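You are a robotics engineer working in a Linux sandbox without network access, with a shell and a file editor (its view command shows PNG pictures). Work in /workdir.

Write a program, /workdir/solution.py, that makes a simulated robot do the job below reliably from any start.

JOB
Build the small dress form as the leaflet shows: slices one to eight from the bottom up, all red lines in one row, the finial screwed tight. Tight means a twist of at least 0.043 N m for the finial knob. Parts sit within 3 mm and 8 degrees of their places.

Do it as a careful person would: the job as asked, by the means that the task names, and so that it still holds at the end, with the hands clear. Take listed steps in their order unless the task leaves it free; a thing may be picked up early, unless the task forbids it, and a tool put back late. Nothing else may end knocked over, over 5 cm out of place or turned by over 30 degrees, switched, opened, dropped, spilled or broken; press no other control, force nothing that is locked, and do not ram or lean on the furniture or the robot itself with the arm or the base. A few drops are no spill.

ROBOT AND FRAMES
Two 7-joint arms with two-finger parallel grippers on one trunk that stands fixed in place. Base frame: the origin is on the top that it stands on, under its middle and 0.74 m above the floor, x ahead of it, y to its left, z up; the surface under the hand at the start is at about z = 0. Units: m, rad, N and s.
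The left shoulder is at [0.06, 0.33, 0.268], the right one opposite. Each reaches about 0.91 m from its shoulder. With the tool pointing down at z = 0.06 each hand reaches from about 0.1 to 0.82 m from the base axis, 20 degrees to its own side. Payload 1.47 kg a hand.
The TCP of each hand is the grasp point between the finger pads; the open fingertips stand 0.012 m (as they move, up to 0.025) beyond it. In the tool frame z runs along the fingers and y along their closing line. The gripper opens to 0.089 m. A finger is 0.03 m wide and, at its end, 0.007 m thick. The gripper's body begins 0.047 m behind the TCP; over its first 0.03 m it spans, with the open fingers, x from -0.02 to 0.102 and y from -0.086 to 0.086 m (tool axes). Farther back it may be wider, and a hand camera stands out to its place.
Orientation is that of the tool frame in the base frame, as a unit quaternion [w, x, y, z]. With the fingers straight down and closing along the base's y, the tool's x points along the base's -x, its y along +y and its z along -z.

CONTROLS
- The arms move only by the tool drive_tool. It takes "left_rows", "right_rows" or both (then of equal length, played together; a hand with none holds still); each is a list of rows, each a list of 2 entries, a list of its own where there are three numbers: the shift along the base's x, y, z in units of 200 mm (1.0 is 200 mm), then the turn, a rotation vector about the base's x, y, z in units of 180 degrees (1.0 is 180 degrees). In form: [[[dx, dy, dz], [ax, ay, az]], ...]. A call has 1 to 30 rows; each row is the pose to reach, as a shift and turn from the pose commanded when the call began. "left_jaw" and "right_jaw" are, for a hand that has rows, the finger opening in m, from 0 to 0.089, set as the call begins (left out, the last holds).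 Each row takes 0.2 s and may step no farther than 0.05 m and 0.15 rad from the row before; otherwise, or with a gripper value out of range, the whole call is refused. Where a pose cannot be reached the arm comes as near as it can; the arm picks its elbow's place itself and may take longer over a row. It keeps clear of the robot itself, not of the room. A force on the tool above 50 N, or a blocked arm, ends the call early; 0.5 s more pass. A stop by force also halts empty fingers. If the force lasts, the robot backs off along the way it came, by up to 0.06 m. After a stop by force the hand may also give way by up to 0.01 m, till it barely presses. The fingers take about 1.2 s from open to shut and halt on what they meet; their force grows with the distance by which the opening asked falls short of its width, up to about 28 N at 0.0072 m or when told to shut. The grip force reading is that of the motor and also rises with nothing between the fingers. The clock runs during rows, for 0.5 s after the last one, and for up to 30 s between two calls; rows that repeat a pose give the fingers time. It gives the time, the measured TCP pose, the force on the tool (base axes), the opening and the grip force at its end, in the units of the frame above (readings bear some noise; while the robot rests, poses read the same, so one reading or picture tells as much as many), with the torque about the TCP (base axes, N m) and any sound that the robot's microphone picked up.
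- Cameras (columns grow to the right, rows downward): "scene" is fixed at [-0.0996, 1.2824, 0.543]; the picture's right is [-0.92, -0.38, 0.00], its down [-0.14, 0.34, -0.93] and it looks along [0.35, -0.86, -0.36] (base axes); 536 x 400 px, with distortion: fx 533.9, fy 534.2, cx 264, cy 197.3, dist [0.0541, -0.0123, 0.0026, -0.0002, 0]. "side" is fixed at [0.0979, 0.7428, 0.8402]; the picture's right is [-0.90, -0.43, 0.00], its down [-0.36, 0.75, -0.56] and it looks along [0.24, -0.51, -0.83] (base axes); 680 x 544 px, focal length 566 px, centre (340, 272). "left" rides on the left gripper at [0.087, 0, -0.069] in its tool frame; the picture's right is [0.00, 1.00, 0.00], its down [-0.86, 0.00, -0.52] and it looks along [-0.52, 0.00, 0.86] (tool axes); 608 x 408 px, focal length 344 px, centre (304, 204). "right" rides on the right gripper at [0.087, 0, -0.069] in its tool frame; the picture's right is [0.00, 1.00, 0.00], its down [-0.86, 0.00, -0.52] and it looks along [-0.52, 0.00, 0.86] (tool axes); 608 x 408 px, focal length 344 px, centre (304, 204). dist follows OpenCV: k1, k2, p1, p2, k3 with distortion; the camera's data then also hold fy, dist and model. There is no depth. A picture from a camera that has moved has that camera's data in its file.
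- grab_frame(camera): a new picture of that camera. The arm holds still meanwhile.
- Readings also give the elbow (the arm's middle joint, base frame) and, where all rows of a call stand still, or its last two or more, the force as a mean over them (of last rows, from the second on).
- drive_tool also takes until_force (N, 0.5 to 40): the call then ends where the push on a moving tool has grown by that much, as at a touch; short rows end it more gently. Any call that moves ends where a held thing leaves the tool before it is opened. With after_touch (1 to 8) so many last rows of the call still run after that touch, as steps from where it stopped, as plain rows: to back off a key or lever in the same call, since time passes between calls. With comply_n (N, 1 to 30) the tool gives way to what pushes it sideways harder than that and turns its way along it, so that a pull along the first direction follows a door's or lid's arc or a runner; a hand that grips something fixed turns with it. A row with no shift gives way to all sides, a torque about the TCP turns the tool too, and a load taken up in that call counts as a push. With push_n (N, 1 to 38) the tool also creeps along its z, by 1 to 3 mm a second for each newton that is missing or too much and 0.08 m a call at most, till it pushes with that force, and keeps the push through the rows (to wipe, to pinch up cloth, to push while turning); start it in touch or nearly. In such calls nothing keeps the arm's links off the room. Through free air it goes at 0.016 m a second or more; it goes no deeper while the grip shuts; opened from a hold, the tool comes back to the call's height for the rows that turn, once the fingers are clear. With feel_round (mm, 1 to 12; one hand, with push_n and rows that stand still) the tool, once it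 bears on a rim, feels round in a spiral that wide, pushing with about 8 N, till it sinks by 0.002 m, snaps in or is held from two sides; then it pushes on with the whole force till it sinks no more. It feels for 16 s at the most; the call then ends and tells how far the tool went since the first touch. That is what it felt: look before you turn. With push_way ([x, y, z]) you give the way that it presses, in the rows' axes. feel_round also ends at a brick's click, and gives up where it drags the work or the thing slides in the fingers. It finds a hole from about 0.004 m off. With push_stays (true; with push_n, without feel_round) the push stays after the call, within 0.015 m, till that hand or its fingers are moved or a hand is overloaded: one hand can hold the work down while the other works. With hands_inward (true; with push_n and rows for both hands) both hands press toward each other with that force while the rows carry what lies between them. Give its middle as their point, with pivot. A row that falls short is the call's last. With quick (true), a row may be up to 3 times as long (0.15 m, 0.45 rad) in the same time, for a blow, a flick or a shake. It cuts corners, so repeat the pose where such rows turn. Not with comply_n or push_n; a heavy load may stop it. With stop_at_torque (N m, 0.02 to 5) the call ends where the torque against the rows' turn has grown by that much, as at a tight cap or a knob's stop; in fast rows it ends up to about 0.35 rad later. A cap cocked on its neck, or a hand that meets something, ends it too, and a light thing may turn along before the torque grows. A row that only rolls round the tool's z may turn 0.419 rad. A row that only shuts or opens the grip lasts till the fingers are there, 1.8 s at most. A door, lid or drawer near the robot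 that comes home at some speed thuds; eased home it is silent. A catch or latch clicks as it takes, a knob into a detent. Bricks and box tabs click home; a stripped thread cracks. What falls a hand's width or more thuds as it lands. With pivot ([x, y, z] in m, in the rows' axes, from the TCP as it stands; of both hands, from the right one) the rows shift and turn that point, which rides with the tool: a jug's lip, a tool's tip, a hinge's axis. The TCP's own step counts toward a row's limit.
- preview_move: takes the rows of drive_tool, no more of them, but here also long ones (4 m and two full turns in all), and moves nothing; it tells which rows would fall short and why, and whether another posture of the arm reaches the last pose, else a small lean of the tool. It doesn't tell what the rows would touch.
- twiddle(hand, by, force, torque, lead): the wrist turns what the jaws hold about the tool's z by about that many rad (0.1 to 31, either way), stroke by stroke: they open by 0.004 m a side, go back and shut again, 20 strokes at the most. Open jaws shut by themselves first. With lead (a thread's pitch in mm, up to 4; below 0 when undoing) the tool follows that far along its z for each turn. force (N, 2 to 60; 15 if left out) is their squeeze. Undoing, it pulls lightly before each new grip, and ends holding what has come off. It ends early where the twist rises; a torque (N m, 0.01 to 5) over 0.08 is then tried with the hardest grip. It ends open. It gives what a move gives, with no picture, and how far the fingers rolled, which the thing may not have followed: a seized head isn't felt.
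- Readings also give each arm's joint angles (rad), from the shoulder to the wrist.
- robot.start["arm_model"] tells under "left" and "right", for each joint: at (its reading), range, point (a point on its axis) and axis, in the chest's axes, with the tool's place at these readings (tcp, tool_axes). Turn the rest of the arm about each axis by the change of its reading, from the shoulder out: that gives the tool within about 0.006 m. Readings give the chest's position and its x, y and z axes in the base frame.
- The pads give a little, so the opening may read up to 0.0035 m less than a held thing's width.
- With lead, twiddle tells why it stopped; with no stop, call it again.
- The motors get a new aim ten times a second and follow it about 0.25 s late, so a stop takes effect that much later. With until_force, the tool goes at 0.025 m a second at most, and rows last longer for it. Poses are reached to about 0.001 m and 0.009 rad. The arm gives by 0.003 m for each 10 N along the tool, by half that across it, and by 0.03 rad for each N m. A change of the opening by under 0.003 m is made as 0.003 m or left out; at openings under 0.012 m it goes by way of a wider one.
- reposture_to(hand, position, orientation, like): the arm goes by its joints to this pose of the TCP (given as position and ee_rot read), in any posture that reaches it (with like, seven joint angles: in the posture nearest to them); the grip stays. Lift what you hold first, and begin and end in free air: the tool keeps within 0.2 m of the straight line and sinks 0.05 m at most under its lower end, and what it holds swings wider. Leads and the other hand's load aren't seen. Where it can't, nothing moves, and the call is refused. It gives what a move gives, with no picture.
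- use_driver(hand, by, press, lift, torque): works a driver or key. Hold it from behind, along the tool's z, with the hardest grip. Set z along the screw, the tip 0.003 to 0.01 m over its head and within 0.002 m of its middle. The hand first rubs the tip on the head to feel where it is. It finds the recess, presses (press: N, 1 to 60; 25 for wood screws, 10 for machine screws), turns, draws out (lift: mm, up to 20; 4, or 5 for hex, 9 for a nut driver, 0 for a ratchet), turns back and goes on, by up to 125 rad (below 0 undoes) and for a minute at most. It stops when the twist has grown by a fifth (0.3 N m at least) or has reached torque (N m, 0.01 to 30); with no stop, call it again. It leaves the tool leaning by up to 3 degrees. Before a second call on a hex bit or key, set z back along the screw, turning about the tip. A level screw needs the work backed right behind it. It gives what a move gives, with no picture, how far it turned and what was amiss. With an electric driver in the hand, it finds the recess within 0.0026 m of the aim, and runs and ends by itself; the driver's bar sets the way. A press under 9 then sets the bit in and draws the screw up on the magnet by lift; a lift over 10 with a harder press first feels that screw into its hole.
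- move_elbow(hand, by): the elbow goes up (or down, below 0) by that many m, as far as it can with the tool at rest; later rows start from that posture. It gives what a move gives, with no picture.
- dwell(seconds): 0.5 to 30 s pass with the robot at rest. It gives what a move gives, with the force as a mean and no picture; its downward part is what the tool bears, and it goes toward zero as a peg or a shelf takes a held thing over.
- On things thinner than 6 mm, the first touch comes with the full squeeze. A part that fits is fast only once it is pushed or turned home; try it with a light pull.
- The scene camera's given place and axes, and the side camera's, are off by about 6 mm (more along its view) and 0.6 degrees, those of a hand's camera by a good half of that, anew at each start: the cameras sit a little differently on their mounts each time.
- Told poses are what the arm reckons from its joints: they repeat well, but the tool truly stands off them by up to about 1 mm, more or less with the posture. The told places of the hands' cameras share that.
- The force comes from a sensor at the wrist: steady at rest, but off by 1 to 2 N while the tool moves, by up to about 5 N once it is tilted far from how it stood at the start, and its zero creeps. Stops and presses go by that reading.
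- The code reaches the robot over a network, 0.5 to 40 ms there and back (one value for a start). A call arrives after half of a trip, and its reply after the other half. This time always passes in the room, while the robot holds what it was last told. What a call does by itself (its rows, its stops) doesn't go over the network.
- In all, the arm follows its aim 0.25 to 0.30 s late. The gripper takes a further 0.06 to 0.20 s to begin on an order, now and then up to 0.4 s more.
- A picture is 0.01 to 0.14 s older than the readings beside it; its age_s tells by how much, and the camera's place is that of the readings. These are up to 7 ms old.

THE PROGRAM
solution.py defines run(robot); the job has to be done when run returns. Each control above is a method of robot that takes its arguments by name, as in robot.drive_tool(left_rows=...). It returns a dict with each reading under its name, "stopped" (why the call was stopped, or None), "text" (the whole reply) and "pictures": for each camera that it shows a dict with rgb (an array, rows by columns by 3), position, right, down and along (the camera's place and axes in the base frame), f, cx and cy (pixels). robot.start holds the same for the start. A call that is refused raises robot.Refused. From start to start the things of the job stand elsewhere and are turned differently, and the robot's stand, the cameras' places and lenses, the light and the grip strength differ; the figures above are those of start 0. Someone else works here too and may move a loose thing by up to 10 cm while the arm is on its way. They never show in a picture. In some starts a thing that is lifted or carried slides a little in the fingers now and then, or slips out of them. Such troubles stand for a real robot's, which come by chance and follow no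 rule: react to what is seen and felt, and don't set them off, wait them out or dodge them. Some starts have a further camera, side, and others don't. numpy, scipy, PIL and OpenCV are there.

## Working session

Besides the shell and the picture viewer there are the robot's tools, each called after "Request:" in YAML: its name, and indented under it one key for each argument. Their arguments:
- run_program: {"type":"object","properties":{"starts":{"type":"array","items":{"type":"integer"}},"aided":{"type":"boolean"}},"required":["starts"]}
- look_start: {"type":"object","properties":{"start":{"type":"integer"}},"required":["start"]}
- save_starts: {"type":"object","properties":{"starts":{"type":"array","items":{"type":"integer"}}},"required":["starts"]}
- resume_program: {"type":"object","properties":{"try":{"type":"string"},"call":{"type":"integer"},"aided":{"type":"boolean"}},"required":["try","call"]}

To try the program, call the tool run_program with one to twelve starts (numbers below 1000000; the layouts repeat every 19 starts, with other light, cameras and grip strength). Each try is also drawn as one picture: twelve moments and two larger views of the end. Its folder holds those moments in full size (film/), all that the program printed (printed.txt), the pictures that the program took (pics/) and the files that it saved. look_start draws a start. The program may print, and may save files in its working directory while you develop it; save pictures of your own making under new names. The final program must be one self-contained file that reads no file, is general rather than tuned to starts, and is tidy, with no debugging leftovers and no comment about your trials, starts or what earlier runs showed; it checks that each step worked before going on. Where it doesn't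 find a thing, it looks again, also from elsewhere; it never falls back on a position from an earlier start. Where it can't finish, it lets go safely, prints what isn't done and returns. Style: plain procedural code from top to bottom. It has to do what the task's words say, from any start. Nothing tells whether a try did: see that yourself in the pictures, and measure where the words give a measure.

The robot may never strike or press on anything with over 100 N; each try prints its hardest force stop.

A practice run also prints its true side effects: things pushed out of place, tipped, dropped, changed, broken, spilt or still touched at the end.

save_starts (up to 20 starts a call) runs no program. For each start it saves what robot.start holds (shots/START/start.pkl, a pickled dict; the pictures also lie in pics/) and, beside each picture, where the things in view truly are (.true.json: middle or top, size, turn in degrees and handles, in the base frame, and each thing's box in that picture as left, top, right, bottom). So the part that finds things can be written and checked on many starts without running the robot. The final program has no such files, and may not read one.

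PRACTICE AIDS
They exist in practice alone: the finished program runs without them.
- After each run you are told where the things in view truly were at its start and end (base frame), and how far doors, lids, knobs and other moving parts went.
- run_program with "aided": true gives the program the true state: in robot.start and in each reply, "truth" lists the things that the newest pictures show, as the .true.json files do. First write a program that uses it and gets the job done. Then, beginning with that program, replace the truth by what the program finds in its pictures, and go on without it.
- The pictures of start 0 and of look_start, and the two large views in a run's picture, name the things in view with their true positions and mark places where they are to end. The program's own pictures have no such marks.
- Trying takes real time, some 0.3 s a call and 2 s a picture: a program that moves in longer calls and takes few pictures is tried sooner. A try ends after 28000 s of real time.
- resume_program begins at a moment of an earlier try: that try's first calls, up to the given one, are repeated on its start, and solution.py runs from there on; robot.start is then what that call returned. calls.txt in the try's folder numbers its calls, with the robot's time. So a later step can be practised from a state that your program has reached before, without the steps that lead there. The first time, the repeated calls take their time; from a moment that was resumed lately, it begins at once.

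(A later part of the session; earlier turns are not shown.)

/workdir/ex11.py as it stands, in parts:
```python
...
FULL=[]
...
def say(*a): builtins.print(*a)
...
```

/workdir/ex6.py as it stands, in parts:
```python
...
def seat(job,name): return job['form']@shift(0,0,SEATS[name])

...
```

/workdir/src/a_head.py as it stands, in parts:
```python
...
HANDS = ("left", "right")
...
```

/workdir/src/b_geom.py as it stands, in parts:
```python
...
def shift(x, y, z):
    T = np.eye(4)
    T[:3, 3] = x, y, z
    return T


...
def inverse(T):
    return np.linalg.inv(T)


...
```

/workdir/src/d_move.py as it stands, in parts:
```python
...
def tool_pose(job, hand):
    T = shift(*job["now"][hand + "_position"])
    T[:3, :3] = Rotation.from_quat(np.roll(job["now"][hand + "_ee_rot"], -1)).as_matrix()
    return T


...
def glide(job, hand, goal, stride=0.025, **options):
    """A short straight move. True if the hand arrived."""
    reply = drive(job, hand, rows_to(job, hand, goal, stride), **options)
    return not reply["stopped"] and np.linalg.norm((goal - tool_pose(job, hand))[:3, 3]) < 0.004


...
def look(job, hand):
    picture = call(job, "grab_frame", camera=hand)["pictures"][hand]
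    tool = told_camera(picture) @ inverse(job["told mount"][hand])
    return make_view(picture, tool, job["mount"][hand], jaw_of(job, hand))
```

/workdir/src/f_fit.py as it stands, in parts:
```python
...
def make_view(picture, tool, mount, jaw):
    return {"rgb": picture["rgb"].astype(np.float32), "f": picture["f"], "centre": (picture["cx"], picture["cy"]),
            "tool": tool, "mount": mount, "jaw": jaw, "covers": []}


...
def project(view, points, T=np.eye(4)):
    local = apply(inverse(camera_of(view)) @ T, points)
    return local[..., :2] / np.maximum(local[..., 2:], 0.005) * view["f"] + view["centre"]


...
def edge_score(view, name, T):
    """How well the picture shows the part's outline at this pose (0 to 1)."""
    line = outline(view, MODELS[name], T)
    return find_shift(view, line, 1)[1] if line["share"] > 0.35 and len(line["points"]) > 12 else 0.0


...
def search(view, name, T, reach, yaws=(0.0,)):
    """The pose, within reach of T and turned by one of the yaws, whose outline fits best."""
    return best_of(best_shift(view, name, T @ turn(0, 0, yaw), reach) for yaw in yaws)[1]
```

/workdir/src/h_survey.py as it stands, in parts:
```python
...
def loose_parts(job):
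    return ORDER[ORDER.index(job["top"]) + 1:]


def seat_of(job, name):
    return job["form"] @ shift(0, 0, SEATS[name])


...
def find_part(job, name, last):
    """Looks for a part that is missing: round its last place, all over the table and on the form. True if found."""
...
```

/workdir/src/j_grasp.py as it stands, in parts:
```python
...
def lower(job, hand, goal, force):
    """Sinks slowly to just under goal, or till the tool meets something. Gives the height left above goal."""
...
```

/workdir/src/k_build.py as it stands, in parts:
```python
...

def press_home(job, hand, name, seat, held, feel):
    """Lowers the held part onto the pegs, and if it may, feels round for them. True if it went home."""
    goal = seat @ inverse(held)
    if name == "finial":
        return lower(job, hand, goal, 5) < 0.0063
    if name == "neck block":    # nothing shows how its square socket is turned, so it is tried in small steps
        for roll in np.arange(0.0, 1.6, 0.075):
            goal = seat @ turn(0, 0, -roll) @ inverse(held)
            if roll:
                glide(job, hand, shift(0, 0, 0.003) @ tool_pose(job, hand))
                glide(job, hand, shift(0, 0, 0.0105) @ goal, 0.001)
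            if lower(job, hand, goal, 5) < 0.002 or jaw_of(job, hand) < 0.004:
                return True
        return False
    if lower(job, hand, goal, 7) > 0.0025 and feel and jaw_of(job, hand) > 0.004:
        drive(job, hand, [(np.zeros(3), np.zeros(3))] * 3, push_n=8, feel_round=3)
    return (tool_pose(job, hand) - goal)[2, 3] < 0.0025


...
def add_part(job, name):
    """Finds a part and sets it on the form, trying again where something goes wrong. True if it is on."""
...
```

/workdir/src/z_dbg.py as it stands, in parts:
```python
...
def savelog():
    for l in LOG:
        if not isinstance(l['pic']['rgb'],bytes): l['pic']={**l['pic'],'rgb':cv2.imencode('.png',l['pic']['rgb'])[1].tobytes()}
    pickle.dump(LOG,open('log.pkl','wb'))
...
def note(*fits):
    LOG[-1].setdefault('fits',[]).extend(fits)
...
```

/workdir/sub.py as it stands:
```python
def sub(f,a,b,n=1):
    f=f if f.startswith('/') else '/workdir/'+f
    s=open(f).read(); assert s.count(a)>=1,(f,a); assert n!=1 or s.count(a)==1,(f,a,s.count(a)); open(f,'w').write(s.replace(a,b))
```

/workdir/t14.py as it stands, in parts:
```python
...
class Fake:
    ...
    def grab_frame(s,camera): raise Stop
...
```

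View /workdir/v/a.png

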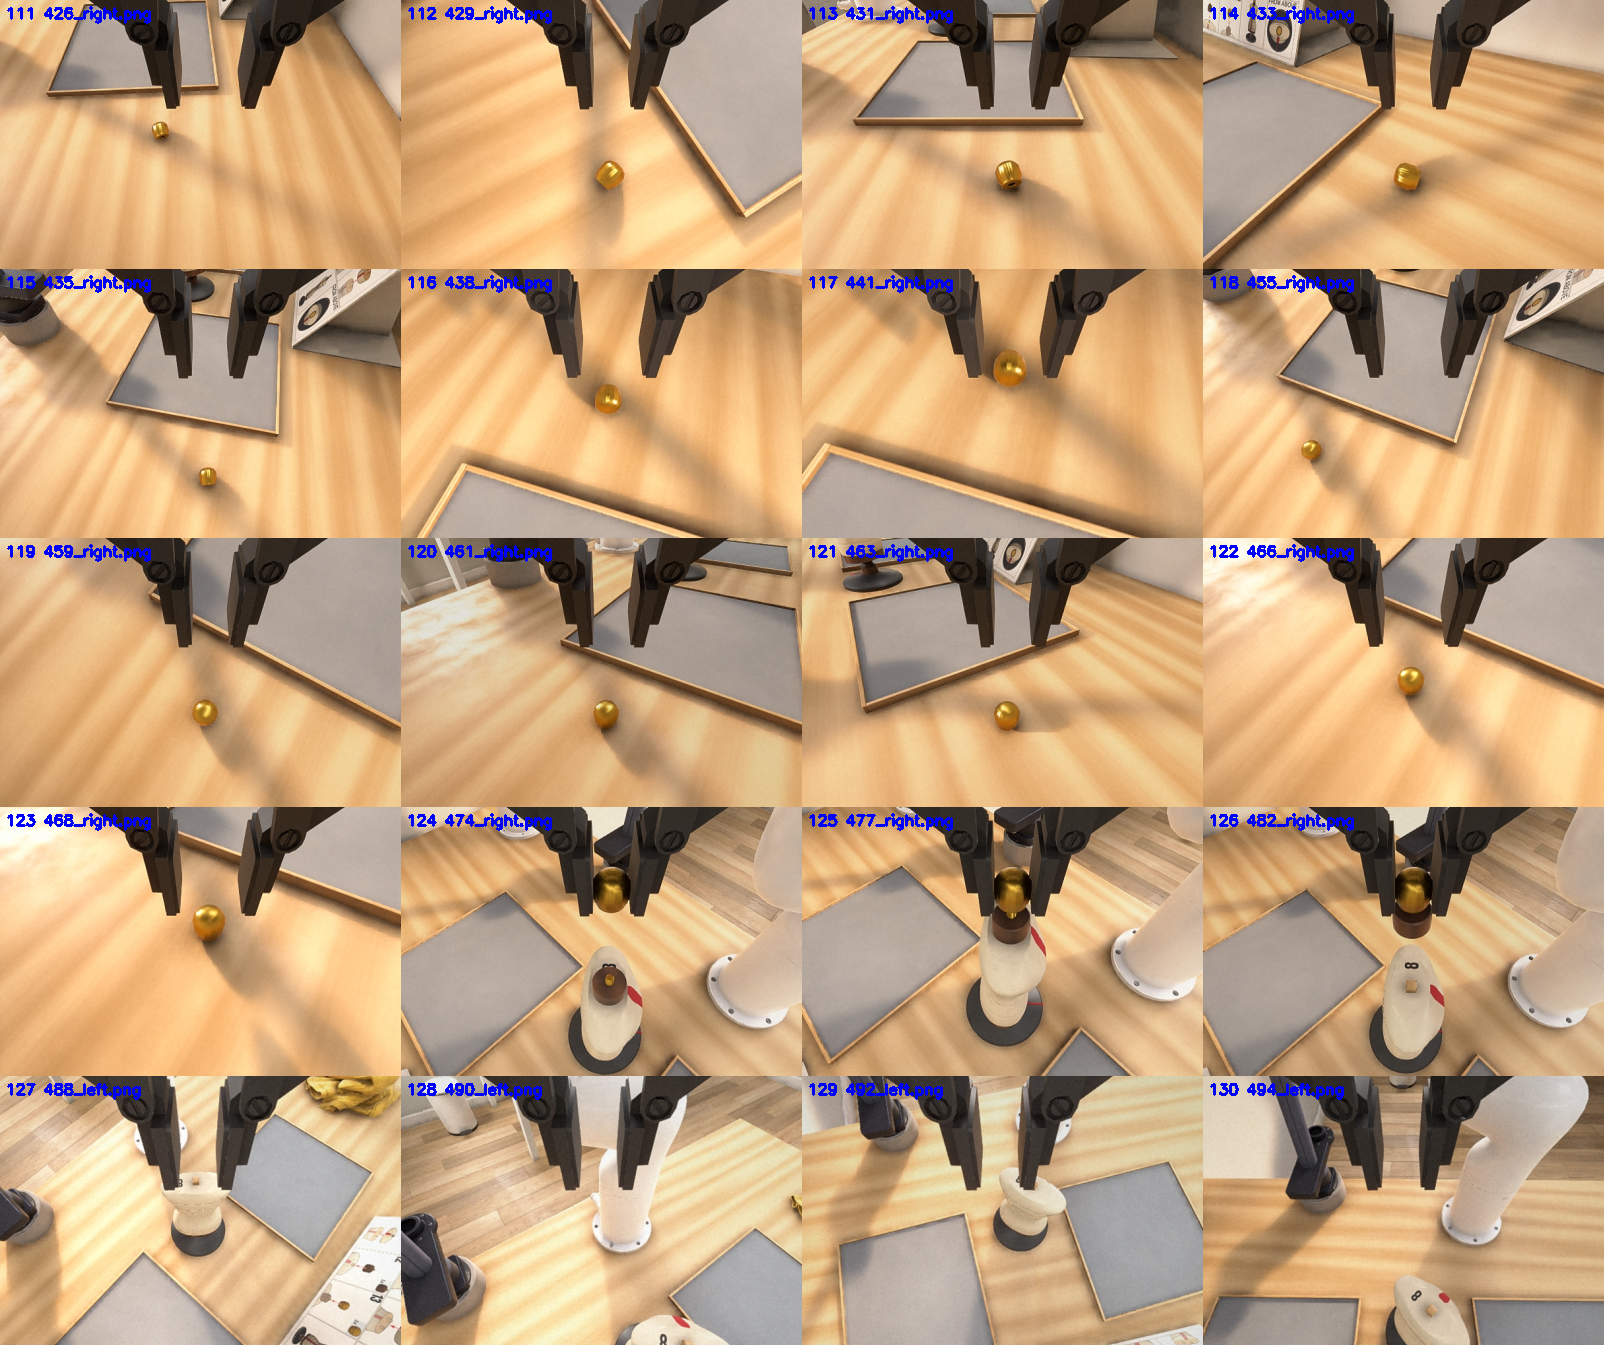

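```bash
cd /workdir && cat ex11.py; cat src/z_dbg.py; cat mk.py; for d in runs/02[5-9]_* runs/03[0-4]_*; do [ -f $d/full.txt ] && { echo -n "$d: "; grep -n "press_home\|lower" $d/full.txt | tail -3 | cut -c1-150 | tr '\n' '|'; echo; }; done | tail -70
```

```text
def stack(job,tag):
    o=[]; F=None
    for n in ORDER:
        T=job.get('truths',{}).get(n)
        if n=='foot': F=T
        if T is not None and F is not None: d=dif(F@shift(0,0,SEATS[n]),T); o.append('%s(%.1f,%.1f,%.0f,%.0f)'%(n[:2]+n[-1],d[0],d[1],d[2],d[5]))
    print(tag,' '.join(o))
def short(x):
    if isinstance(x,np.ndarray) and x.shape==(4,4): return '[%.3f %.3f %.3f y%.0f t%.0f]'%(*x[:3,3],np.degrees(yaw_of(x)),np.degrees(tilt_of(x)))
    if isinstance(x,dict): return 'v'
    if isinstance(x,(tuple,list)): return '('+','.join(short(y) for y in x if not isinstance(y,dict))+')' if len(x)<5 else '..'
    if isinstance(x,np.ndarray): return '.'
    if isinstance(x,(float,np.floating)): return '%.4f'%x
    return str(x)
FULL=[]
def traced(fname,quiet=lambda r:False):
    f=globals()[fname]
    def g(job,*a,**k):
        old=job.get('tag',''); job['tag']=fname+' '+' '.join(x for x in a if isinstance(x,str))
        r=f(job,*a,**k); job['tag']=old
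        line='#%d t%.0f %s %s -> %s'%(job.get('n',0),job['now']['time'],fname,' '.join(x for x in a if isinstance(x,str)),short(r))
        FULL.append(line)
        if not quiet(r): say(line)
        return r
    globals()[fname]=g
import builtins
def say(*a): builtins.print(*a)
def print(*a): FULL.append(' '.join(str(x) for x in a))
traced('put_down',lambda r:r is not None); traced('square_up',lambda r:True)
for n in 'find_form calibrate tighten steady screw_down'.split(): traced(n,lambda r:bool(r))
traced('examine',lambda r:True); traced('make_room',lambda r:not r); traced('find_part',lambda r:bool(r)); traced('survey',lambda r:True); traced('hand_over'); traced('plan_meeting',lambda r:r is not None); traced('close_views',lambda r:True); traced('free_spots',lambda r:len(r)>0)
for n in 'get_ready set_on is_seated press_home add_part'.split(): traced(n,lambda r:bool(r))
for n in 'travel park'.split(): traced(n,lambda r:True)
for n in 'grasp aim_on_top measure_torso'.split(): traced(n,lambda r:r is not None)
traced('plan_grip',lambda r:r[0] is not None); traced('lower',lambda r:True); traced('plan_steadying',lambda r:True)
_measure=measure
def measure(views,name,T,reach,tilt=0.002):
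    R=_measure(views,name,T,reach,tilt)
    if reach!=0.004 and LOG:
        note((name,R)); tr=truth_now(JOB,name)
        print('   measure',name,dif(T,R),'edge %.2f'%edge_score(views[-1],name,R),'truth',dif(tr,R) if tr is not None else '')
    return R
_pih=pose_in_hand
def pose_in_hand(view,name,held):
    R=_pih(view,name,held); tr=truth_now(JOB,name)
    if R is None: say('#%d in hand none'%JOB['n'],name)
    else:
        note((name,view['tool']@R)); print('   in hand',name,dif(held,R),'edge %.2f'%edge_score(view,name,view['tool']@R),'truth',dif(tr,view['tool']@R) if tr is not None else '')
    return R
_new_job=new_job
def new_job(robot):
    global JOB
    JOB=_new_job(robot); return JOB
_add_part=add_part
def add_part(job,name):
    pickle.dump({k:v for k,v in job.items() if k in('arm','room','form','top','told mount','mount','n')}|{'sightings':[(a,b,c) for a,b,c,d in job['sightings']]},open('st_%s.pkl'%name.replace(' ',''),'wb'))
    return _add_part(job,name)
_run=run
def run(robot):
    try: _run(robot); say(FULL[-1],'t%.0f'%JOB['now']['time'],'calls',JOB['n'],'cpu %.0f'%time.process_time(),'lower',sum('lower' in l for l in FULL),'left tool',sum('left the tool' in l for l in FULL),'travel fails',sum('travel' in l and 'False' in l for l in FULL),'leant',sum('leant' in l for l in FULL),'staged',sum('put_down' in l for l in FULL))
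    finally: savelog(); open('full.txt','w').write('\n'.join(FULL))

import pickle, time
LOG=[]
STD=('time','left_','right_','chest','left joints','right joints')
LONG=dict(zip(ORDER,['dress form foot','turned stem','oval plate','thigh slice','hip slice','high hip slice','waist slice','midriff slice','bust slice','chest slice','shoulder slice','neck block','finial knob']))
np.set_printoptions(suppress=True,linewidth=200)
def call(job, control, **arguments):
    try:
        reply = getattr(job["robot"], control)(**arguments)
    except job["robot"].Refused as e:
        print('   ! refused',control,str(e)[:300]); raise
    job["now"].update(reply)
    job['n']=job.get('n',0)+1
    ex=[l for l in reply['text'].split('\n') if not l.startswith(STD) and l!='taken' and (reply['stopped'] or not l.startswith('stops so far'))]
    if (ex or reply['stopped']) and not (control=='preview_move' and 'short' not in reply['text']): print('   !',job['n'],'t%.0f'%job['now']['time'],control,'|'.join(ex)[:360].replace('; the commanded pose now lies on the row\'s line, as far along as the tool got',''))
    if control=='grab_frame':
        c=arguments['camera']; p=reply['pictures'][c]
        if c in HANDS: job.setdefault('lag',[]).append(dif(tool_pose(job,c),told_camera(p)@inverse(job['told mount'][c])))
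        LOG.append({'n':job['n'],'tag':job.get('tag',''),'cam':c,'pic':p,'mount':job['mount'].get(c),'told':job['told mount'].get(c),'read':{k:v for k,v in job['now'].items() if k not in('pictures','arm_model','text')}})
    return reply
def status(job,h,tag=''):
    r=job['now']; T=tool_pose(job,h)
    print(tag,h,'#%d t%.1f'%(job.get('n',0),r['time']),(T[:3,3]*1000).round(1),'yaw %.1f'%np.degrees(yaw_of(T)),'F',r[h+'_wrist_force'],'M',r[h+'_moment'],'w',r[h+'_grip_width'],r[h+'_gripper_force'])
def savelog():
    for l in LOG:
        if not isinstance(l['pic']['rgb'],bytes): l['pic']={**l['pic'],'rgb':cv2.imencode('.png',l['pic']['rgb'])[1].tobytes()}
    pickle.dump(LOG,open('log.pkl','wb'))
def dif(A,B):
    E=inverse(A)@B; return np.r_[E[:3,3]*1000,np.degrees(rotvec(E))].round(1)
def true_pose(t,name):
    b=MODELS[name]['body']; return upright(t['centre'][0],t['centre'][1],t['foot_top_z'][0],np.radians(t['yaw']))@shift(0,-(b[:,1].max()+b[:,1].min())/2,0)
def truth_now(job,name):
    for t in job['now'].get('truth',[]):
        if t['name']==LONG[name]: return true_pose(t,name)
def note(*fits):
    LOG[-1].setdefault('fits',[]).extend(fits)
def aided_job(robot):
    T={t['name']:t for t in robot.start['truth']}; fc=T['dress form foot']['centre']
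    job={'robot':robot,'arm':{h:build_arm(robot.start,h) for h in HANDS},'now':dict(robot.start),'form':true_pose(T['dress form foot'],'foot'),'top':'foot',
         'parts':{n:true_pose(T[LONG[n]],n) for n in ORDER[1:] if LONG[n] in T},'trays':[upright(*t['centre'][:2],0,np.radians(t['yaw'])) for n,t in T.items() if 'tray' in n],
         'room':{'leaflet':T['dress form leaflet']['centre'][0]-0.105,'middle':fc[1]}}
    job['told mount']={h:inverse(tool_pose(job,h))@told_camera(robot.start['pictures'][h]) for h in HANDS}; job['mount']=dict(job['told mount'])
    return job
import sys,glob,base64,zlib
s=''.join(open(f).read() for f in sorted(glob.glob('/workdir/src/[a-y]_*.py')))
if len(sys.argv)>1:
    s+=open('/workdir/src/z_dbg.py').read()
    if len(sys.argv)>2: s+='\nimport base64,zlib\nSTATE=pickle.loads(zlib.decompress(base64.b64decode(%r)))\n'%base64.b64encode(zlib.compress(open(sys.argv[2],'rb').read()))
    s+=open(sys.argv[1]).read()
open('/workdir/solution.py','w').write(s)
compile(s,'solution.py','exec')
runs/025_start0: 614:#623 t911 lower left -> 0.0000|681:#705 t1052 lower right -> -0.0006|731:#752 t1126 lower left -> 0.0063|
runs/025_start2: 225:#238 t343 lower right -> 0.0069|268:#285 t414 lower left -> -0.0002|626:#708 t1167 lower left -> 0.0057|
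runs/025_start5: 624:#751 t1127 lower right -> 0.0006|676:#812 t1231 lower right -> 0.0053|731:#878 t1342 lower left -> 0.0057|
runs/026_start0: 323:#358 t539 lower left -> 0.0063|348:#385 t580 lower left -> 0.0041|675:#826 t1588 lower left -> 0.0061|
runs/026_start2: 414:#441 t729 lower left -> 0.0010|439:#469 t784 lower left -> 0.0040|723:#770 t1340 lower left -> 0.0001|
runs/026_start5: 214:#247 t384 lower right -> -0.0018|641:#795 t1494 lower left -> -0.0001|678:#838 t1574 lower right -> 0.0001|
runs/026_start8: 717:#795 t1464 lower right -> -0.0008|795:#886 t1627 lower left -> 0.0066|850:#952 t1749 lower left -> 0.0002|
runs/027_start11: 363:#419 t672 lower left -> -0.0000|414:#477 t780 lower right -> 0.0064|457:#525 t860 lower left -> 0.0065|
runs/027_start13: 504:#626 t974 lower left -> 0.0074|547:#674 t1051 lower right -> 0.0061|593:#726 t1141 lower right -> 0.0002|
runs/027_start2: 344:#374 t570 lower left -> 0.0059|386:#420 t640 lower left -> 0.0062|429:#469 t724 lower right -> -0.0005|
runs/027_start8: 276:#306 t449 lower left -> -0.0017|308:#339 t506 lower right -> 0.0045|374:#416 t640 lower left -> -0.0003|
runs/028_start71: 459:#466 t603 lower right -> 0.0061|475:#484 t623 lower right -> 0.0048|476:#484 t623 press_home right finial -> True|
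runs/028_start87: 341:#338 t424 press_home left neck block -> True|363:#359 t449 lower right -> 0.0050|364:#359 t449 press_home right finial -> True|
runs/028_start88: 339:#338 t439 press_home left neck block -> True|361:#359 t468 lower right -> 0.0050|362:#359 t468 press_home right finial -> True|
runs/028_start89: 373:#386 t497 press_home left neck block -> True|395:#408 t524 lower right -> 0.0059|396:#408 t524 press_home right finial -> True|
runs/028_start90: 446:#426 t563 lower right -> 0.0058|462:#445 t585 lower right -> 0.0051|463:#445 t585 press_home right finial -> True|
runs/028_start91: 440:#462 t622 press_home left neck block -> True|462:#484 t650 lower right -> 0.0050|463:#484 t650 press_home right finial -> True|
runs/028_start92: 386:#389 t504 press_home left neck block -> True|408:#410 t531 lower right -> 0.0046|409:#410 t531 press_home right finial -> True|
runs/028_start93: 360:#354 t450 press_home left neck block -> True|382:#373 t474 lower right -> 0.0050|383:#373 t474 press_home right finial -> True|
runs/028_start94: 260:#255 t324 press_home left slice 6 -> True|303:#298 t395 lower right -> -0.0010|304:#298 t395 press_home right slice 7 -> True|
runs/028_start95: 388:#376 t472 lower left -> 0.0070|389:#379 t477 lower left -> -0.0008|390:#379 t477 press_home left neck block -> True|
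runs/028_start96: 340:#339 t452 press_home left neck block -> True|362:#361 t479 lower right -> 0.0051|363:#361 t479 press_home right finial -> True|
runs/028_start97: 352:#344 t438 press_home left neck block -> True|374:#363 t463 lower right -> 0.0050|375:#363 t463 press_home right finial -> True|
runs/029_start100: 405:#426 t549 press_home left neck block -> True|427:#447 t575 lower right -> 0.0054|428:#447 t575 press_home right finial -> True|
runs/029_start101: 411:#404 t531 press_home left neck block -> True|433:#427 t561 lower right -> 0.0051|434:#427 t561 press_home right finial -> True|
runs/029_start102: 380:#380 t511 press_home left neck block -> True|403:#403 t541 lower left -> 0.0057|404:#403 t541 press_home left finial -> True|
runs/029_start103: 347:#369 t460 press_home left neck block -> True|369:#392 t489 lower right -> 0.0056|370:#392 t489 press_home right finial -> True|
runs/029_start89: 362:#378 t488 press_home left neck block -> True|384:#398 t513 lower right -> 0.0058|385:#398 t513 press_home right finial -> True|
runs/029_start94: 359:#363 t483 press_home left neck block -> True|381:#386 t511 lower right -> 0.0047|382:#386 t511 press_home right finial -> True|
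runs/029_start95: 454:#460 t603 press_home left neck block -> True|476:#482 t629 lower right -> 0.0045|477:#482 t629 press_home right finial -> True|
runs/029_start96: 311:#314 t399 press_home left neck block -> True|333:#337 t427 lower right -> 0.0055|334:#337 t427 press_home right finial -> True|
runs/029_start98: 380:#375 t483 press_home left neck block -> True|402:#397 t510 lower right -> 0.0048|403:#397 t510 press_home right finial -> True|
runs/029_start99: 326:#324 t406 press_home left neck block -> True|348:#345 t433 lower right -> 0.0053|349:#345 t433 press_home right finial -> True|
runs/032_start101: 
runs/034_start104: 537:#533 t751 press_home left neck block -> True|559:#555 t779 lower right -> 0.0046|560:#555 t779 press_home right finial -> True|
runs/034_start105: 387:#405 t514 lower right -> 0.0059|403:#425 t536 lower right -> 0.0045|404:#425 t536 press_home right finial -> True|
runs/034_start106: 378:#394 t488 press_home left neck block -> True|400:#417 t515 lower right -> 0.0055|401:#417 t515 press_home right finial -> True|
runs/034_start107: 356:#364 t481 press_home left neck block -> True|378:#387 t509 lower right -> 0.0041|379:#387 t509 press_home right finial -> True|
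runs/034_start108: 334:#344 t437 press_home left neck block -> True|356:#365 t462 lower right -> 0.0052|357:#365 t462 press_home right finial -> True|
runs/034_start109: 388:#394 t510 press_home left neck block -> True|411:#418 t545 lower left -> 0.0054|412:#418 t545 press_home left finial -> True|
runs/034_start110: 392:#406 t520 press_home left neck block -> True|414:#429 t548 lower right -> 0.0054|415:#429 t548 press_home right finial -> True|
runs/034_start111: 372:#391 t500 press_home left neck block -> True|394:#413 t530 lower right -> 0.0048|395:#413 t530 press_home right finial -> True|
runs/034_start112: 387:#392 t510 press_home left neck block -> True|409:#413 t538 lower right -> 0.0014|410:#413 t538 press_home right finial -> True|
runs/034_start113: 329:#328 t427 lower left -> 0.0063|344:#347 t451 lower left -> -0.0007|345:#347 t451 press_home left slice 8 -> True|
runs/034_start114: 368:#374 t472 press_home left neck block -> True|390:#395 t498 lower right -> 0.0053|391:#395 t498 press_home right finial -> True|
runs/034_start120: 370:#380 t478 press_home left neck block -> True|392:#401 t506 lower right -> 0.0048|393:#401 t506 press_home right finial -> True|
```

```bash
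cd /workdir && grep -B1 "press_home .* finial" runs/0*/full.txt | grep -v "^--" | cut -c1-110 | paste - - | awk '{print $1,$6,$NF}' | sort -k2 -n | tr '\n' ';'; echo; tail -n +440 runs/028_start71/full.txt | head -45; grep -n -A22 "press_home.*neck block" runs/034_start112/full.txt | tail -24
```

```text
runs/034_start112/full.txt-#413 0.0014 True;runs/034_start107/full.txt-#387 0.0041 True;runs/022_start64/full.txt-#366 0.0044 True;runs/021_start42/full.txt-#373 0.0045 True;runs/022_start59/full.txt-#412 0.0045 True;runs/024_start76/full.txt-#378 0.0045 True;runs/024_start85/full.txt-#398 0.0045 True;runs/029_start95/full.txt-#482 0.0045 True;runs/034_start105/full.txt-#425 0.0045 True;runs/015_start19/full.txt-#407 0.0046 True;runs/017_start25/full.txt-#348 0.0046 True;runs/022_start73/full.txt-#370 0.0046 True;runs/028_start92/full.txt-#410 0.0046 True;runs/034_start104/full.txt-#555 0.0046 True;runs/022_start61/full.txt-#355 0.0047 True;runs/029_start94/full.txt-#386 0.0047 True;runs/017_start24/full.txt-#380 0.0048 True;runs/021_start49/full.txt-#390 0.0048 True;runs/028_start71/full.txt-#484 0.0048 True;runs/029_start98/full.txt-#397 0.0048 True;runs/034_start111/full.txt-#413 0.0048 True;runs/034_start120/full.txt-#401 0.0048 True;runs/017_start33/full.txt-#333 0.0049 True;runs/022_start68/full.txt-#386 0.0049 True;runs/024_start86/full.txt-#449 0.0049 True;runs/021_start50/full.txt-#352 0.0050 True;runs/022_start74/full.txt-#388 0.0050 True;runs/024_start67/full.txt-#417 0.0050 True;runs/024_start79/full.txt-#396 0.0050 True;runs/024_start83/full.txt-#349 0.0050 True;runs/028_start87/full.txt-#359 0.0050 True;runs/028_start88/full.txt-#359 0.0050 True;runs/028_start91/full.txt-#484 0.0050 True;runs/028_start93/full.txt-#373 0.0050 True;runs/028_start97/full.txt-#363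 0.0050 True;runs/028_start90/full.txt-#445 0.0051 True;runs/028_start96/full.txt-#361 0.0051 True;runs/029_start101/full.txt-#427 0.0051 True;runs/017_start26/full.txt-#324 0.0052 True;runs/022_start70/full.txt-#365 0.0052 True;runs/024_start70/full.txt-#360 0.0052 True;runs/034_start108/full.txt-#365 0.0052 True;runs/021_start55/full.txt-#389 0.0053 True;runs/022_start67/full.txt-#413 0.0053 True;runs/024_start82/full.txt-#377 0.0053 True;runs/029_start99/full.txt-#345 0.0053 True;runs/034_start114/full.txt-#395 0.0053 True;runs/021_start40/full.txt-#382 0.0054 True;runs/021_start54/full.txt-#387 0.0054 True;runs/022_start62/full.txt-#388 0.0054 True;runs/029_start100/full.txt-#447 0.0054 True;runs/034_start109/full.txt-#418 0.0054 True;runs/034_start110/full.txt-#429 0.0054 True;runs/015_start8/full.txt-#726 0.0055 True;runs/021_start51/full.txt-#487 0.0055 True;runs/021_start53/full.txt-#385 0.0055 True;runs/022_start58/full.txt-#354 0.0055 True;runs/029_start96/full.txt-#337 0.0055 True;runs/034_start106/full.txt-#417 0.0055 True;runs/021_start47/full.txt-#449 0.0056 True;runs/024_start77/full.txt-#353 0.0056 True;runs/029_start103/full.txt-#392 0.0056 True;runs/029_start102/full.txt-#403 0.0057 True;runs/021_start56/full.txt-#333 0.0058 True;runs/022_start65/full.txt-#342 0.0058 True;runs/029_start89/full.txt-#398 0.0058 True;runs/028_start89/full.txt-#408 0.0059 True;runs/035_start113/full.txt-#567 0.0059 True;runs/022_start71/full.txt-#424 0.0060 True;
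neck block is on
#453 t581 travel left -> True
#453 t581 park left -> True
#453 t581 park right -> True
#453 t581 park left -> True
#453 t581 park right -> True
#453 t581 park left -> True
#453 t581 plan_grip finial -> (right,([-0.001 -0.002 0.034 y-120 t163],0.0218,.),False)
#453 t581 make_room finial -> False
#453 t581 park left -> True
#454 t587 travel right -> True
#455 t587 free_spots right finial -> ..
#455 t587 park left -> True
#457 t590 travel right -> True
   measure finial [ 1.8  2.   3.5  0.2 -0.3  0. ] edge 0.69 truth 
   measure finial [ 0.4  0.6  1.  -0.9  0.2 -0. ] edge 0.69 truth 
#462 t595 grasp right finial -> [0.012 -0.001 0.032 y-121 t163]
#464 t598 travel right -> True
   ! 466 t603 drive_tool stopped in row 13 (right hand): the force on the tool changed by as much as was asked
#466 t603 lower right -> 0.0061
#468 t605 put_down right finial -> [0.328 -0.165 0.003 y0 t0]
#469 t605 park left -> True
#469 t605 plan_grip finial -> (right,([0.000 0.000 0.030 y-90 t180],0.0218,.),True)
#469 t605 make_room finial -> False
#469 t605 park left -> True
#471 t608 travel right -> True
   measure finial [ 0.8 -2.7  1.7  1.   0.1  0. ] edge 0.66 truth 
   measure finial [ 0.1  0.5  1.1 -0.2 -0.1  0. ] edge 0.68 truth 
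#476 t614 grasp right finial -> [-0.001 0.000 0.030 y-90 t180]
#479 t618 travel right -> True
   in hand finial [-0.3 -0.9 -0.9  0.3  0.3  0. ] edge 0.61 truth 
   measure neck block [ 1.6 -0.6 -0.8  0.  -0.   0. ] edge 0.65 truth 
#480 t618 aim_on_top finial -> [0.257 0.015 0.218 y23 t0]
   in hand finial [-0.1  0.1 -0.   0.3  0.3  0. ] edge 0.52 truth 
   ! 484 t623 drive_tool stopped in row 13 (right hand): the force on the tool changed by as much as was asked
#484 t623 lower right -> 0.0048
#484 t623 press_home right finial -> True
#484 t623 set_on right finial -> True
   measure finial [ 2.3 -2.   2.4  0.  -0.  -0. ] edge 0.68 truth 
#487 t626 is_seated finial -> True
#487 t626 add_part finial -> True
finial is on
#487 t626 park left -> True
#488 t628 travel right -> True
#488 t628 park right -> True
387:#392 t510 press_home left neck block -> True
388-#394 t512 square_up left neck block -> None
389-#394 t512 set_on left neck block -> True
390-   measure neck block [-1.4 -1.1 -0.5  0.  -0.  -0. ] edge 0.71 truth 
391-#397 t515 is_seated neck block -> True
392-#397 t515 add_part neck block -> True
393-neck block is on
394-#398 t518 travel left -> True
395-#398 t518 park left -> True
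396-#398 t518 plan_grip finial -> (right,([0.000 0.000 0.030 y-90 t180],0.0218,.),True)
397-#398 t518 make_room finial -> False
398-#398 t518 park left -> True
399-#400 t521 travel right -> True
400-   measure finial [2.  0.1 2.6 0.  0.  0. ] edge 0.71 truth 
401-   measure finial [ 0.2  0.7  1.6 -0.5 -1.2 -0. ] edge 0.69 truth 
402-#405 t526 grasp right finial -> [-0.000 -0.000 0.031 y-90 t180]
403-#408 t532 travel right -> True
404-   in hand finial [ 0.6 -1.2 -0.1  0.5 -0.2 -0. ] edge 0.69 truth 
405-   measure neck block [ 0.1 -1.6 -1.1 -0.  -0.  -0. ] edge 0.69 truth 
406-#409 t532 aim_on_top finial -> [0.335 0.169 0.218 y106 t0]
407-   in hand finial [-0.   0.1  3.   0.4  0.1 -0. ] edge 0.57 truth 
408-   ! 413 t538 drive_tool stopped in row 16 (right hand): the force on the tool changed by as much as was asked
409-#413 t538 lower right -> 0.0014
```

```bash
cd /workdir && cat ex17.py; cat sub.py; grep -n "finial" runs/034_start1{06,09,14}/full.txt | grep "plan_grip\|grasp" ; grep -n "neck block -> True" runs/034_start1{06,09,14}/full.txt | grep add_part; head -20 runs/034_start106/calls.txt; wc -l runs/034_start106/calls.txt
```

```text
def stack(job,tag):
    o=[]; F=None
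    for n in ORDER:
        T=job.get('truths',{}).get(n)
        if n=='foot': F=T
        if T is not None and F is not None: d=dif(F@shift(0,0,SEATS[n]),T); o.append('%s(%.1f,%.1f,%.0f,%.0f)'%(n[:2]+n[-1],d[0],d[1],d[2],d[5]))
    print(tag,' '.join(o))
def short(x):
    if isinstance(x,np.ndarray) and x.shape==(4,4): return '[%.3f %.3f %.3f y%.0f t%.0f]'%(*x[:3,3],np.degrees(yaw_of(x)),np.degrees(tilt_of(x)))
    if isinstance(x,dict): return 'v'
    if isinstance(x,(tuple,list)): return '('+','.join(short(y) for y in x if not isinstance(y,dict))+')' if len(x)<5 else '..'
    if isinstance(x,np.ndarray): return '.'
    if isinstance(x,(float,np.floating)): return '%.4f'%x
    return str(x)
FULL=[]
def traced(fname,quiet=lambda r:False):
    f=globals()[fname]
    def g(job,*a,**k):
        old=job.get('tag',''); job['tag']=fname+' '+' '.join(x for x in a if isinstance(x,str))
        r=f(job,*a,**k); job['tag']=old
        line='#%d t%.0f %s %s -> %s'%(job.get('n',0),job['now']['time'],fname,' '.join(x for x in a if isinstance(x,str)),short(r))
        FULL.append(line)
        if not quiet(r): say(line)
        return r
    globals()[fname]=g
import builtins
def say(*a): builtins.print(*a)
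def print(*a): FULL.append(' '.join(str(x) for x in a))
traced('put_down',lambda r:r is not None); traced('square_up',lambda r:True)
for n in 'find_form calibrate tighten steady screw_down'.split(): traced(n,lambda r:bool(r))
traced('examine',lambda r:True); traced('make_room',lambda r:not r); traced('find_part',lambda r:bool(r)); traced('survey',lambda r:True); traced('hand_over'); traced('plan_meeting',lambda r:r is not None); traced('close_views',lambda r:True); traced('free_spots',lambda r:len(r)>0)
for n in 'get_ready set_on is_seated press_home add_part'.split(): traced(n,lambda r:bool(r))
for n in 'travel park'.split(): traced(n,lambda r:True)
for n in 'grasp aim_on_top measure_torso'.split(): traced(n,lambda r:r is not None)
traced('plan_grip',lambda r:r[0] is not None); traced('lower',lambda r:True); traced('plan_steadying',lambda r:True)
_measure=measure
def measure(views,name,T,reach,tilt=0.002):
    R=_measure(views,name,T,reach,tilt)
    if reach!=0.004 and LOG:
        note((name,R)); tr=truth_now(JOB,name)
        print('   measure',name,dif(T,R),'edge %.2f'%edge_score(views[-1],name,R),'truth',dif(tr,R) if tr is not None else '')
    return R
_pih=pose_in_hand
def pose_in_hand(view,name,held):
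    R=_pih(view,name,held); tr=truth_now(JOB,name)
    if R is None: say('#%d in hand none'%JOB['n'],name)
    else:
        note((name,view['tool']@R)); print('   in hand',name,dif(held,R),'edge %.2f'%edge_score(view,name,view['tool']@R),'truth',dif(tr,view['tool']@R) if tr is not None else '')
    return R
_new_job=new_job
def new_job(robot):
    global JOB
    JOB=_new_job(robot); return JOB
_add_part=add_part
def add_part(job,name):
    pickle.dump({k:v for k,v in job.items() if k in('arm','room','form','top','told mount','mount','n')}|{'sightings':[(a,b,c) for a,b,c,d in job['sightings']]},open('st_%s.pkl'%name.replace(' ',''),'wb'))
    return _add_part(job,name)
_run=run
def run(robot):
    try: _run(robot); say(FULL[-1],'t%.0f'%JOB['now']['time'],'calls',JOB['n'],'cpu %.0f'%time.process_time(),'lower',sum('lower' in l for l in FULL),'left tool',sum('left the tool' in l for l in FULL),'travel fails',sum('travel' in l and 'False' in l for l in FULL),'leant',sum('leant' in l for l in FULL),'staged',sum('put_down' in l for l in FULL))
    finally: savelog(); open('full.txt','w').write('\n'.join(FULL))

def run(robot):
    global JOB
    job={'robot':robot,'now':dict(robot.start),'chance':np.random.default_rng(0),'shut':dict.fromkeys(HANDS,False),'tried grips':[],'tried ways':[],**STATE}
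    last={n:T for _,n,T in sorted(STATE['sightings'],key=lambda s:s[0])}; job['sightings']=[]
    JOB=job
    job['lens']={h:make_view(robot.grab_frame(camera=h)['pictures'][h],None,None,0) for h in HANDS}
    try:
        back_off(job,'left',0.03); set_jaw(job,'left',0.02)
        for name in loose_parts(job):
            say(find_part(job,name,last[name]), add_part(job,name))
    finally:
        savelog(); open('full.txt','w').write('\n'.join(FULL))
def sub(f,a,b,n=1):
    f=f if f.startswith('/') else '/workdir/'+f
    s=open(f).read(); assert s.count(a)>=1,(f,a); assert n!=1 or s.count(a)==1,(f,a,s.count(a)); open(f,'w').write(s.replace(a,b))
runs/034_start106/full.txt:387:#400 t495 plan_grip finial -> (right,([0.007 -0.000 0.030 y180 t180],0.0218,.),True)
runs/034_start106/full.txt:393:#407 t503 grasp right finial -> [-0.007 0.000 0.030 y180 t180]
runs/034_start109/full.txt:398:#400 t518 plan_grip finial -> (left,([0.007 0.000 0.030 y-0 t180],0.0218,.),True)
runs/034_start109/full.txt:404:#408 t531 grasp left finial -> [0.007 0.000 0.030 y0 t180]
runs/034_start114/full.txt:377:#380 t479 plan_grip finial -> (right,([0.007 -0.000 0.030 y180 t180],0.0218,.),True)
runs/034_start114/full.txt:383:#387 t488 grasp right finial -> [-0.007 0.000 0.030 y180 t180]
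runs/034_start106/full.txt:383:#399 t493 add_part neck block -> True
runs/034_start109/full.txt:393:#399 t515 add_part neck block -> True
runs/034_start114/full.txt:373:#379 t477 add_part neck block -> True
1 1.6 s drive_tool
2 3.3 s drive_tool
3 6.3 s reposture_to
4 7.9 s reposture_to
5 7.9 s grab_frame
6 11.1 s reposture_to
7 13.8 s reposture_to
8 13.8 s grab_frame
9 15.7 s reposture_to
10 15.8 s grab_frame
11 17.5 s reposture_to
12 17.6 s grab_frame
13 19.3 s reposture_to
14 19.3 s grab_frame
15 20.8 s reposture_to
16 20.8 s grab_frame
17 22.6 s reposture_to
18 22.6 s grab_frame
19 24.3 s reposture_to
20 24.4 s grab_frame
456 runs/034_start106/calls.txt
```

```bash
cd /workdir && python3 - <<'E'
from sub import sub
sub('src/k_build.py','''def press_home(job, hand, name, seat, held, feel):''','''def has_caught(job, hand):
    """Whether the held finial's thread has caught: the neck block then rises with it, a little way on its peg."""
    pressed, places = tool_pose(job, hand), []
    for height in (0.001, 0.0055):
        glide(job, hand, shift(0, 0, height) @ pressed, 0.002)
        view = look(job, hand)
        places.append(project(view, search(view, "neck block", seat_of(job, "neck block"), 0.008)[:3, 3]))
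    glide(job, hand, shift(0, 0, 0.001) @ pressed, 0.001, until_force=5)
    return np.linalg.norm(places[1] - places[0]) < 2.5


def press_home(job, hand, name, seat, held, feel):''')
sub('src/k_build.py','''        return lower(job, hand, goal, 5) < 0.0063
''','''        return lower(job, hand, goal, 5) < 0.0058 or has_caught(job, hand)
''')
s=open('ex11.py').read()
s+='''
OFFS=[0.006,0.004,0.0025,0.0]
def has_caught(job, hand):
    pressed, places = tool_pose(job, hand), []
    for height in (0.001, 0.0055):
        glide(job, hand, shift(0, 0, height) @ pressed, 0.002)
        view = look(job, hand)
        T=search(view, "neck block", seat_of(job, "neck block"), 0.008); note(("neck block",T))
        places.append(project(view, T[:3, 3]))
        say('  lifted',(tool_pose(job,hand)-pressed)[2,3].round(4),places[-1].round(1),'edge %.2f'%edge_score(view,'neck block',T))
    glide(job, hand, shift(0, 0, 0.001) @ pressed, 0.001, until_force=5)
    return np.linalg.norm(places[1] - places[0]) < 2.5
def press_home(job, hand, name, seat, held, feel):
    off=OFFS.pop(0) if OFFS else 0
    goal=seat@shift(off,0,0)@inverse(held)
    glide(job,hand,shift(0,0,0.013)@goal,0.003)
    left=lower(job,hand,goal,5); c=has_caught(job,hand); say('off',off,'left %.4f'%left,'caught',c)
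    return c
def run(robot):
    global JOB
    job={'robot':robot,'now':dict(robot.start),'chance':np.random.default_rng(0),'shut':dict.fromkeys(HANDS,False),'tried grips':[],'tried ways':[],**STATE}
    last={n:T for _,n,T in sorted(STATE['sightings'],key=lambda s:s[0])}; job['sightings']=[]
    JOB=job
    job['lens']={h:make_view(robot.grab_frame(camera=h)['pictures'][h],None,None,0) for h in HANDS}
    try:
        for name in loose_parts(job):
            say(find_part(job,name,last[name]), add_part(job,name))
    finally:
        savelog(); open('full.txt','w').write('\\n'.join(FULL))
'''
open('ex18.py','w').write(s)
E
sed -n 396,402p runs/034_start106/calls.txt; sed -n 396,402p runs/034_start109/calls.txt; python3 mk.py ex18.py runs/034_start106/st_finial.pkl
```

```text
396 489.9 s drive_tool
397 491.0 s drive_tool
398 492.6 s drive_tool
399 492.6 s grab_frame
400 494.9 s reposture_to
401 496.6 s drive_tool
402 498.2 s reposture_to
396 512.4 s drive_tool
397 513.4 s drive_tool
398 515.0 s drive_tool
399 515.1 s grab_frame
400 518.3 s reposture_to
401 521.1 s drive_tool
402 524.6 s reposture_to
```

Request:
resume_program:
  try: "034_start106"
  call: 399
  aided: false

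```text
start 106: the program ran to its end; ended at 1272 s after 525 calls; force stops 0; side effects: none; picture: runs/039_start106/film.png
truly, at the start (base frame, m): dress form foot middle [0.33, 0.102, 0.015], turned -100.0 degrees; turned stem middle [0.255, -0.055, 0.024], turned -90.0 degrees; oval plate middle [0.272, 0.273, 0.016], turned -90.0 degrees; thigh slice middle [0.34, -0.081, 0.019], turned -104.0 degrees; hip slice middle [0.445, 0.397, 0.019], turned -97.0 degrees; high hip slice middle [0.429, -0.179, 0.019], turned -81.0 degrees; waist slice middle [0.356, 0.273, 0.019], turned -93.0 degrees; midriff slice middle [0.338, -0.179, 0.019], turned -84.0 degrees; bust slice middle [0.183, 0.39, 0.013], turned -20.0 degrees; chest slice middle [0.423, -0.055, 0.019], turned -88.0 degrees; shoulder slice middle [0.356, 0.397, 0.019], turned -82.0 degrees; neck block middle [0.43, 0.279, 0.018], turned 66.0 degrees; finial knob middle [0.23, -0.165, 0.017], turned -117.0 degrees; dress form leaflet middle [0.618, 0.129, 0.133], turned -92.0 degrees; slice tray middle [0.357, 0.335, 0.005], turned -90.0 degrees; stem tray middle [0.341, -0.117, 0.005], turned -90.0 degrees
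truly, at the end (base frame, m): dress form foot middle [0.33, 0.102, 0.015], turned -100.0 degrees; turned stem middle [0.33, 0.102, 0.036], turned -99.0 degrees; oval plate middle [0.331, 0.102, 0.056], turned -99.0 degrees; thigh slice middle [0.333, 0.102, 0.071], turned -99.0 degrees; hip slice middle [0.333, 0.102, 0.089], turned -99.0 degrees; high hip slice middle [0.332, 0.102, 0.107], turned -99.0 degrees; waist slice middle [0.33, 0.102, 0.124], turned -99.0 degrees; midriff slice middle [0.327, 0.102, 0.142], turned -99.0 degrees; bust slice middle [0.326, 0.103, 0.16], turned -99.0 degrees; chest slice middle [0.326, 0.103, 0.178], turned -99.0 degrees; shoulder slice middle [0.33, 0.103, 0.196], turned -99.0 degrees; neck block middle [0.236, -0.166, 0.018], turned -179.0 degrees; finial knob middle [0.236, -0.166, 0.039], turned 123.0 degrees; yellow t-shirt middle [0.341, 0.657, 0.032], its own corners (two of the hem, then the upper outer ends) [[0.337, 0.736, 0.001], [0.345, 0.664, 0.001], [0.243, 0.608, 0.001], [0.418, 0.712, 0.001]], the middle of its top edge [0.318, 0.573, 0.005], 20% lying open; slice tray middle [0.357, 0.335, 0.005], turned -90.0 degrees; dress form leaflet middle [0.618, 0.129, 0.133], turned -92.0 degrees
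  lifted 0.0008 [311.1 259.9] edge 0.35
  lifted 0.0062 [310.5 240.3] edge 0.40
off 0.006 left 0.0072 caught False
  lifted 0.0008 [309.2 260.1] edge 0.36
  lifted 0.0054 [308.2 237.9] edge 0.42
off 0.004 left 0.0071 caught False
  lifted 0.0007 [309.4 260.5] edge 0.33
  lifted 0.0056 [309.2 234.6] edge 0.43
off 0.0025 left 0.0071 caught False
  lifted 0.0007 [309.6 259.5] edge 0.40
  lifted 0.0059 [311.2 239.6] edge 0.41
off 0.0 left 0.0054 caught False
#477 t577 set_on right finial -> False
#488 t592 grasp right finial -> None
#519 t637 grasp right finial -> None
#588 t732 aim_on_top finial -> None
#602 t750 aim_on_top finial -> None
#612 t763 aim_on_top finial -> None
#622 t777 aim_on_top finial -> None
#634 t793 set_on left finial -> False
#645 t808 grasp left finial -> None
#922 t1272 find_part finial -> False
#922 t1272 add_part finial -> False
True False
```

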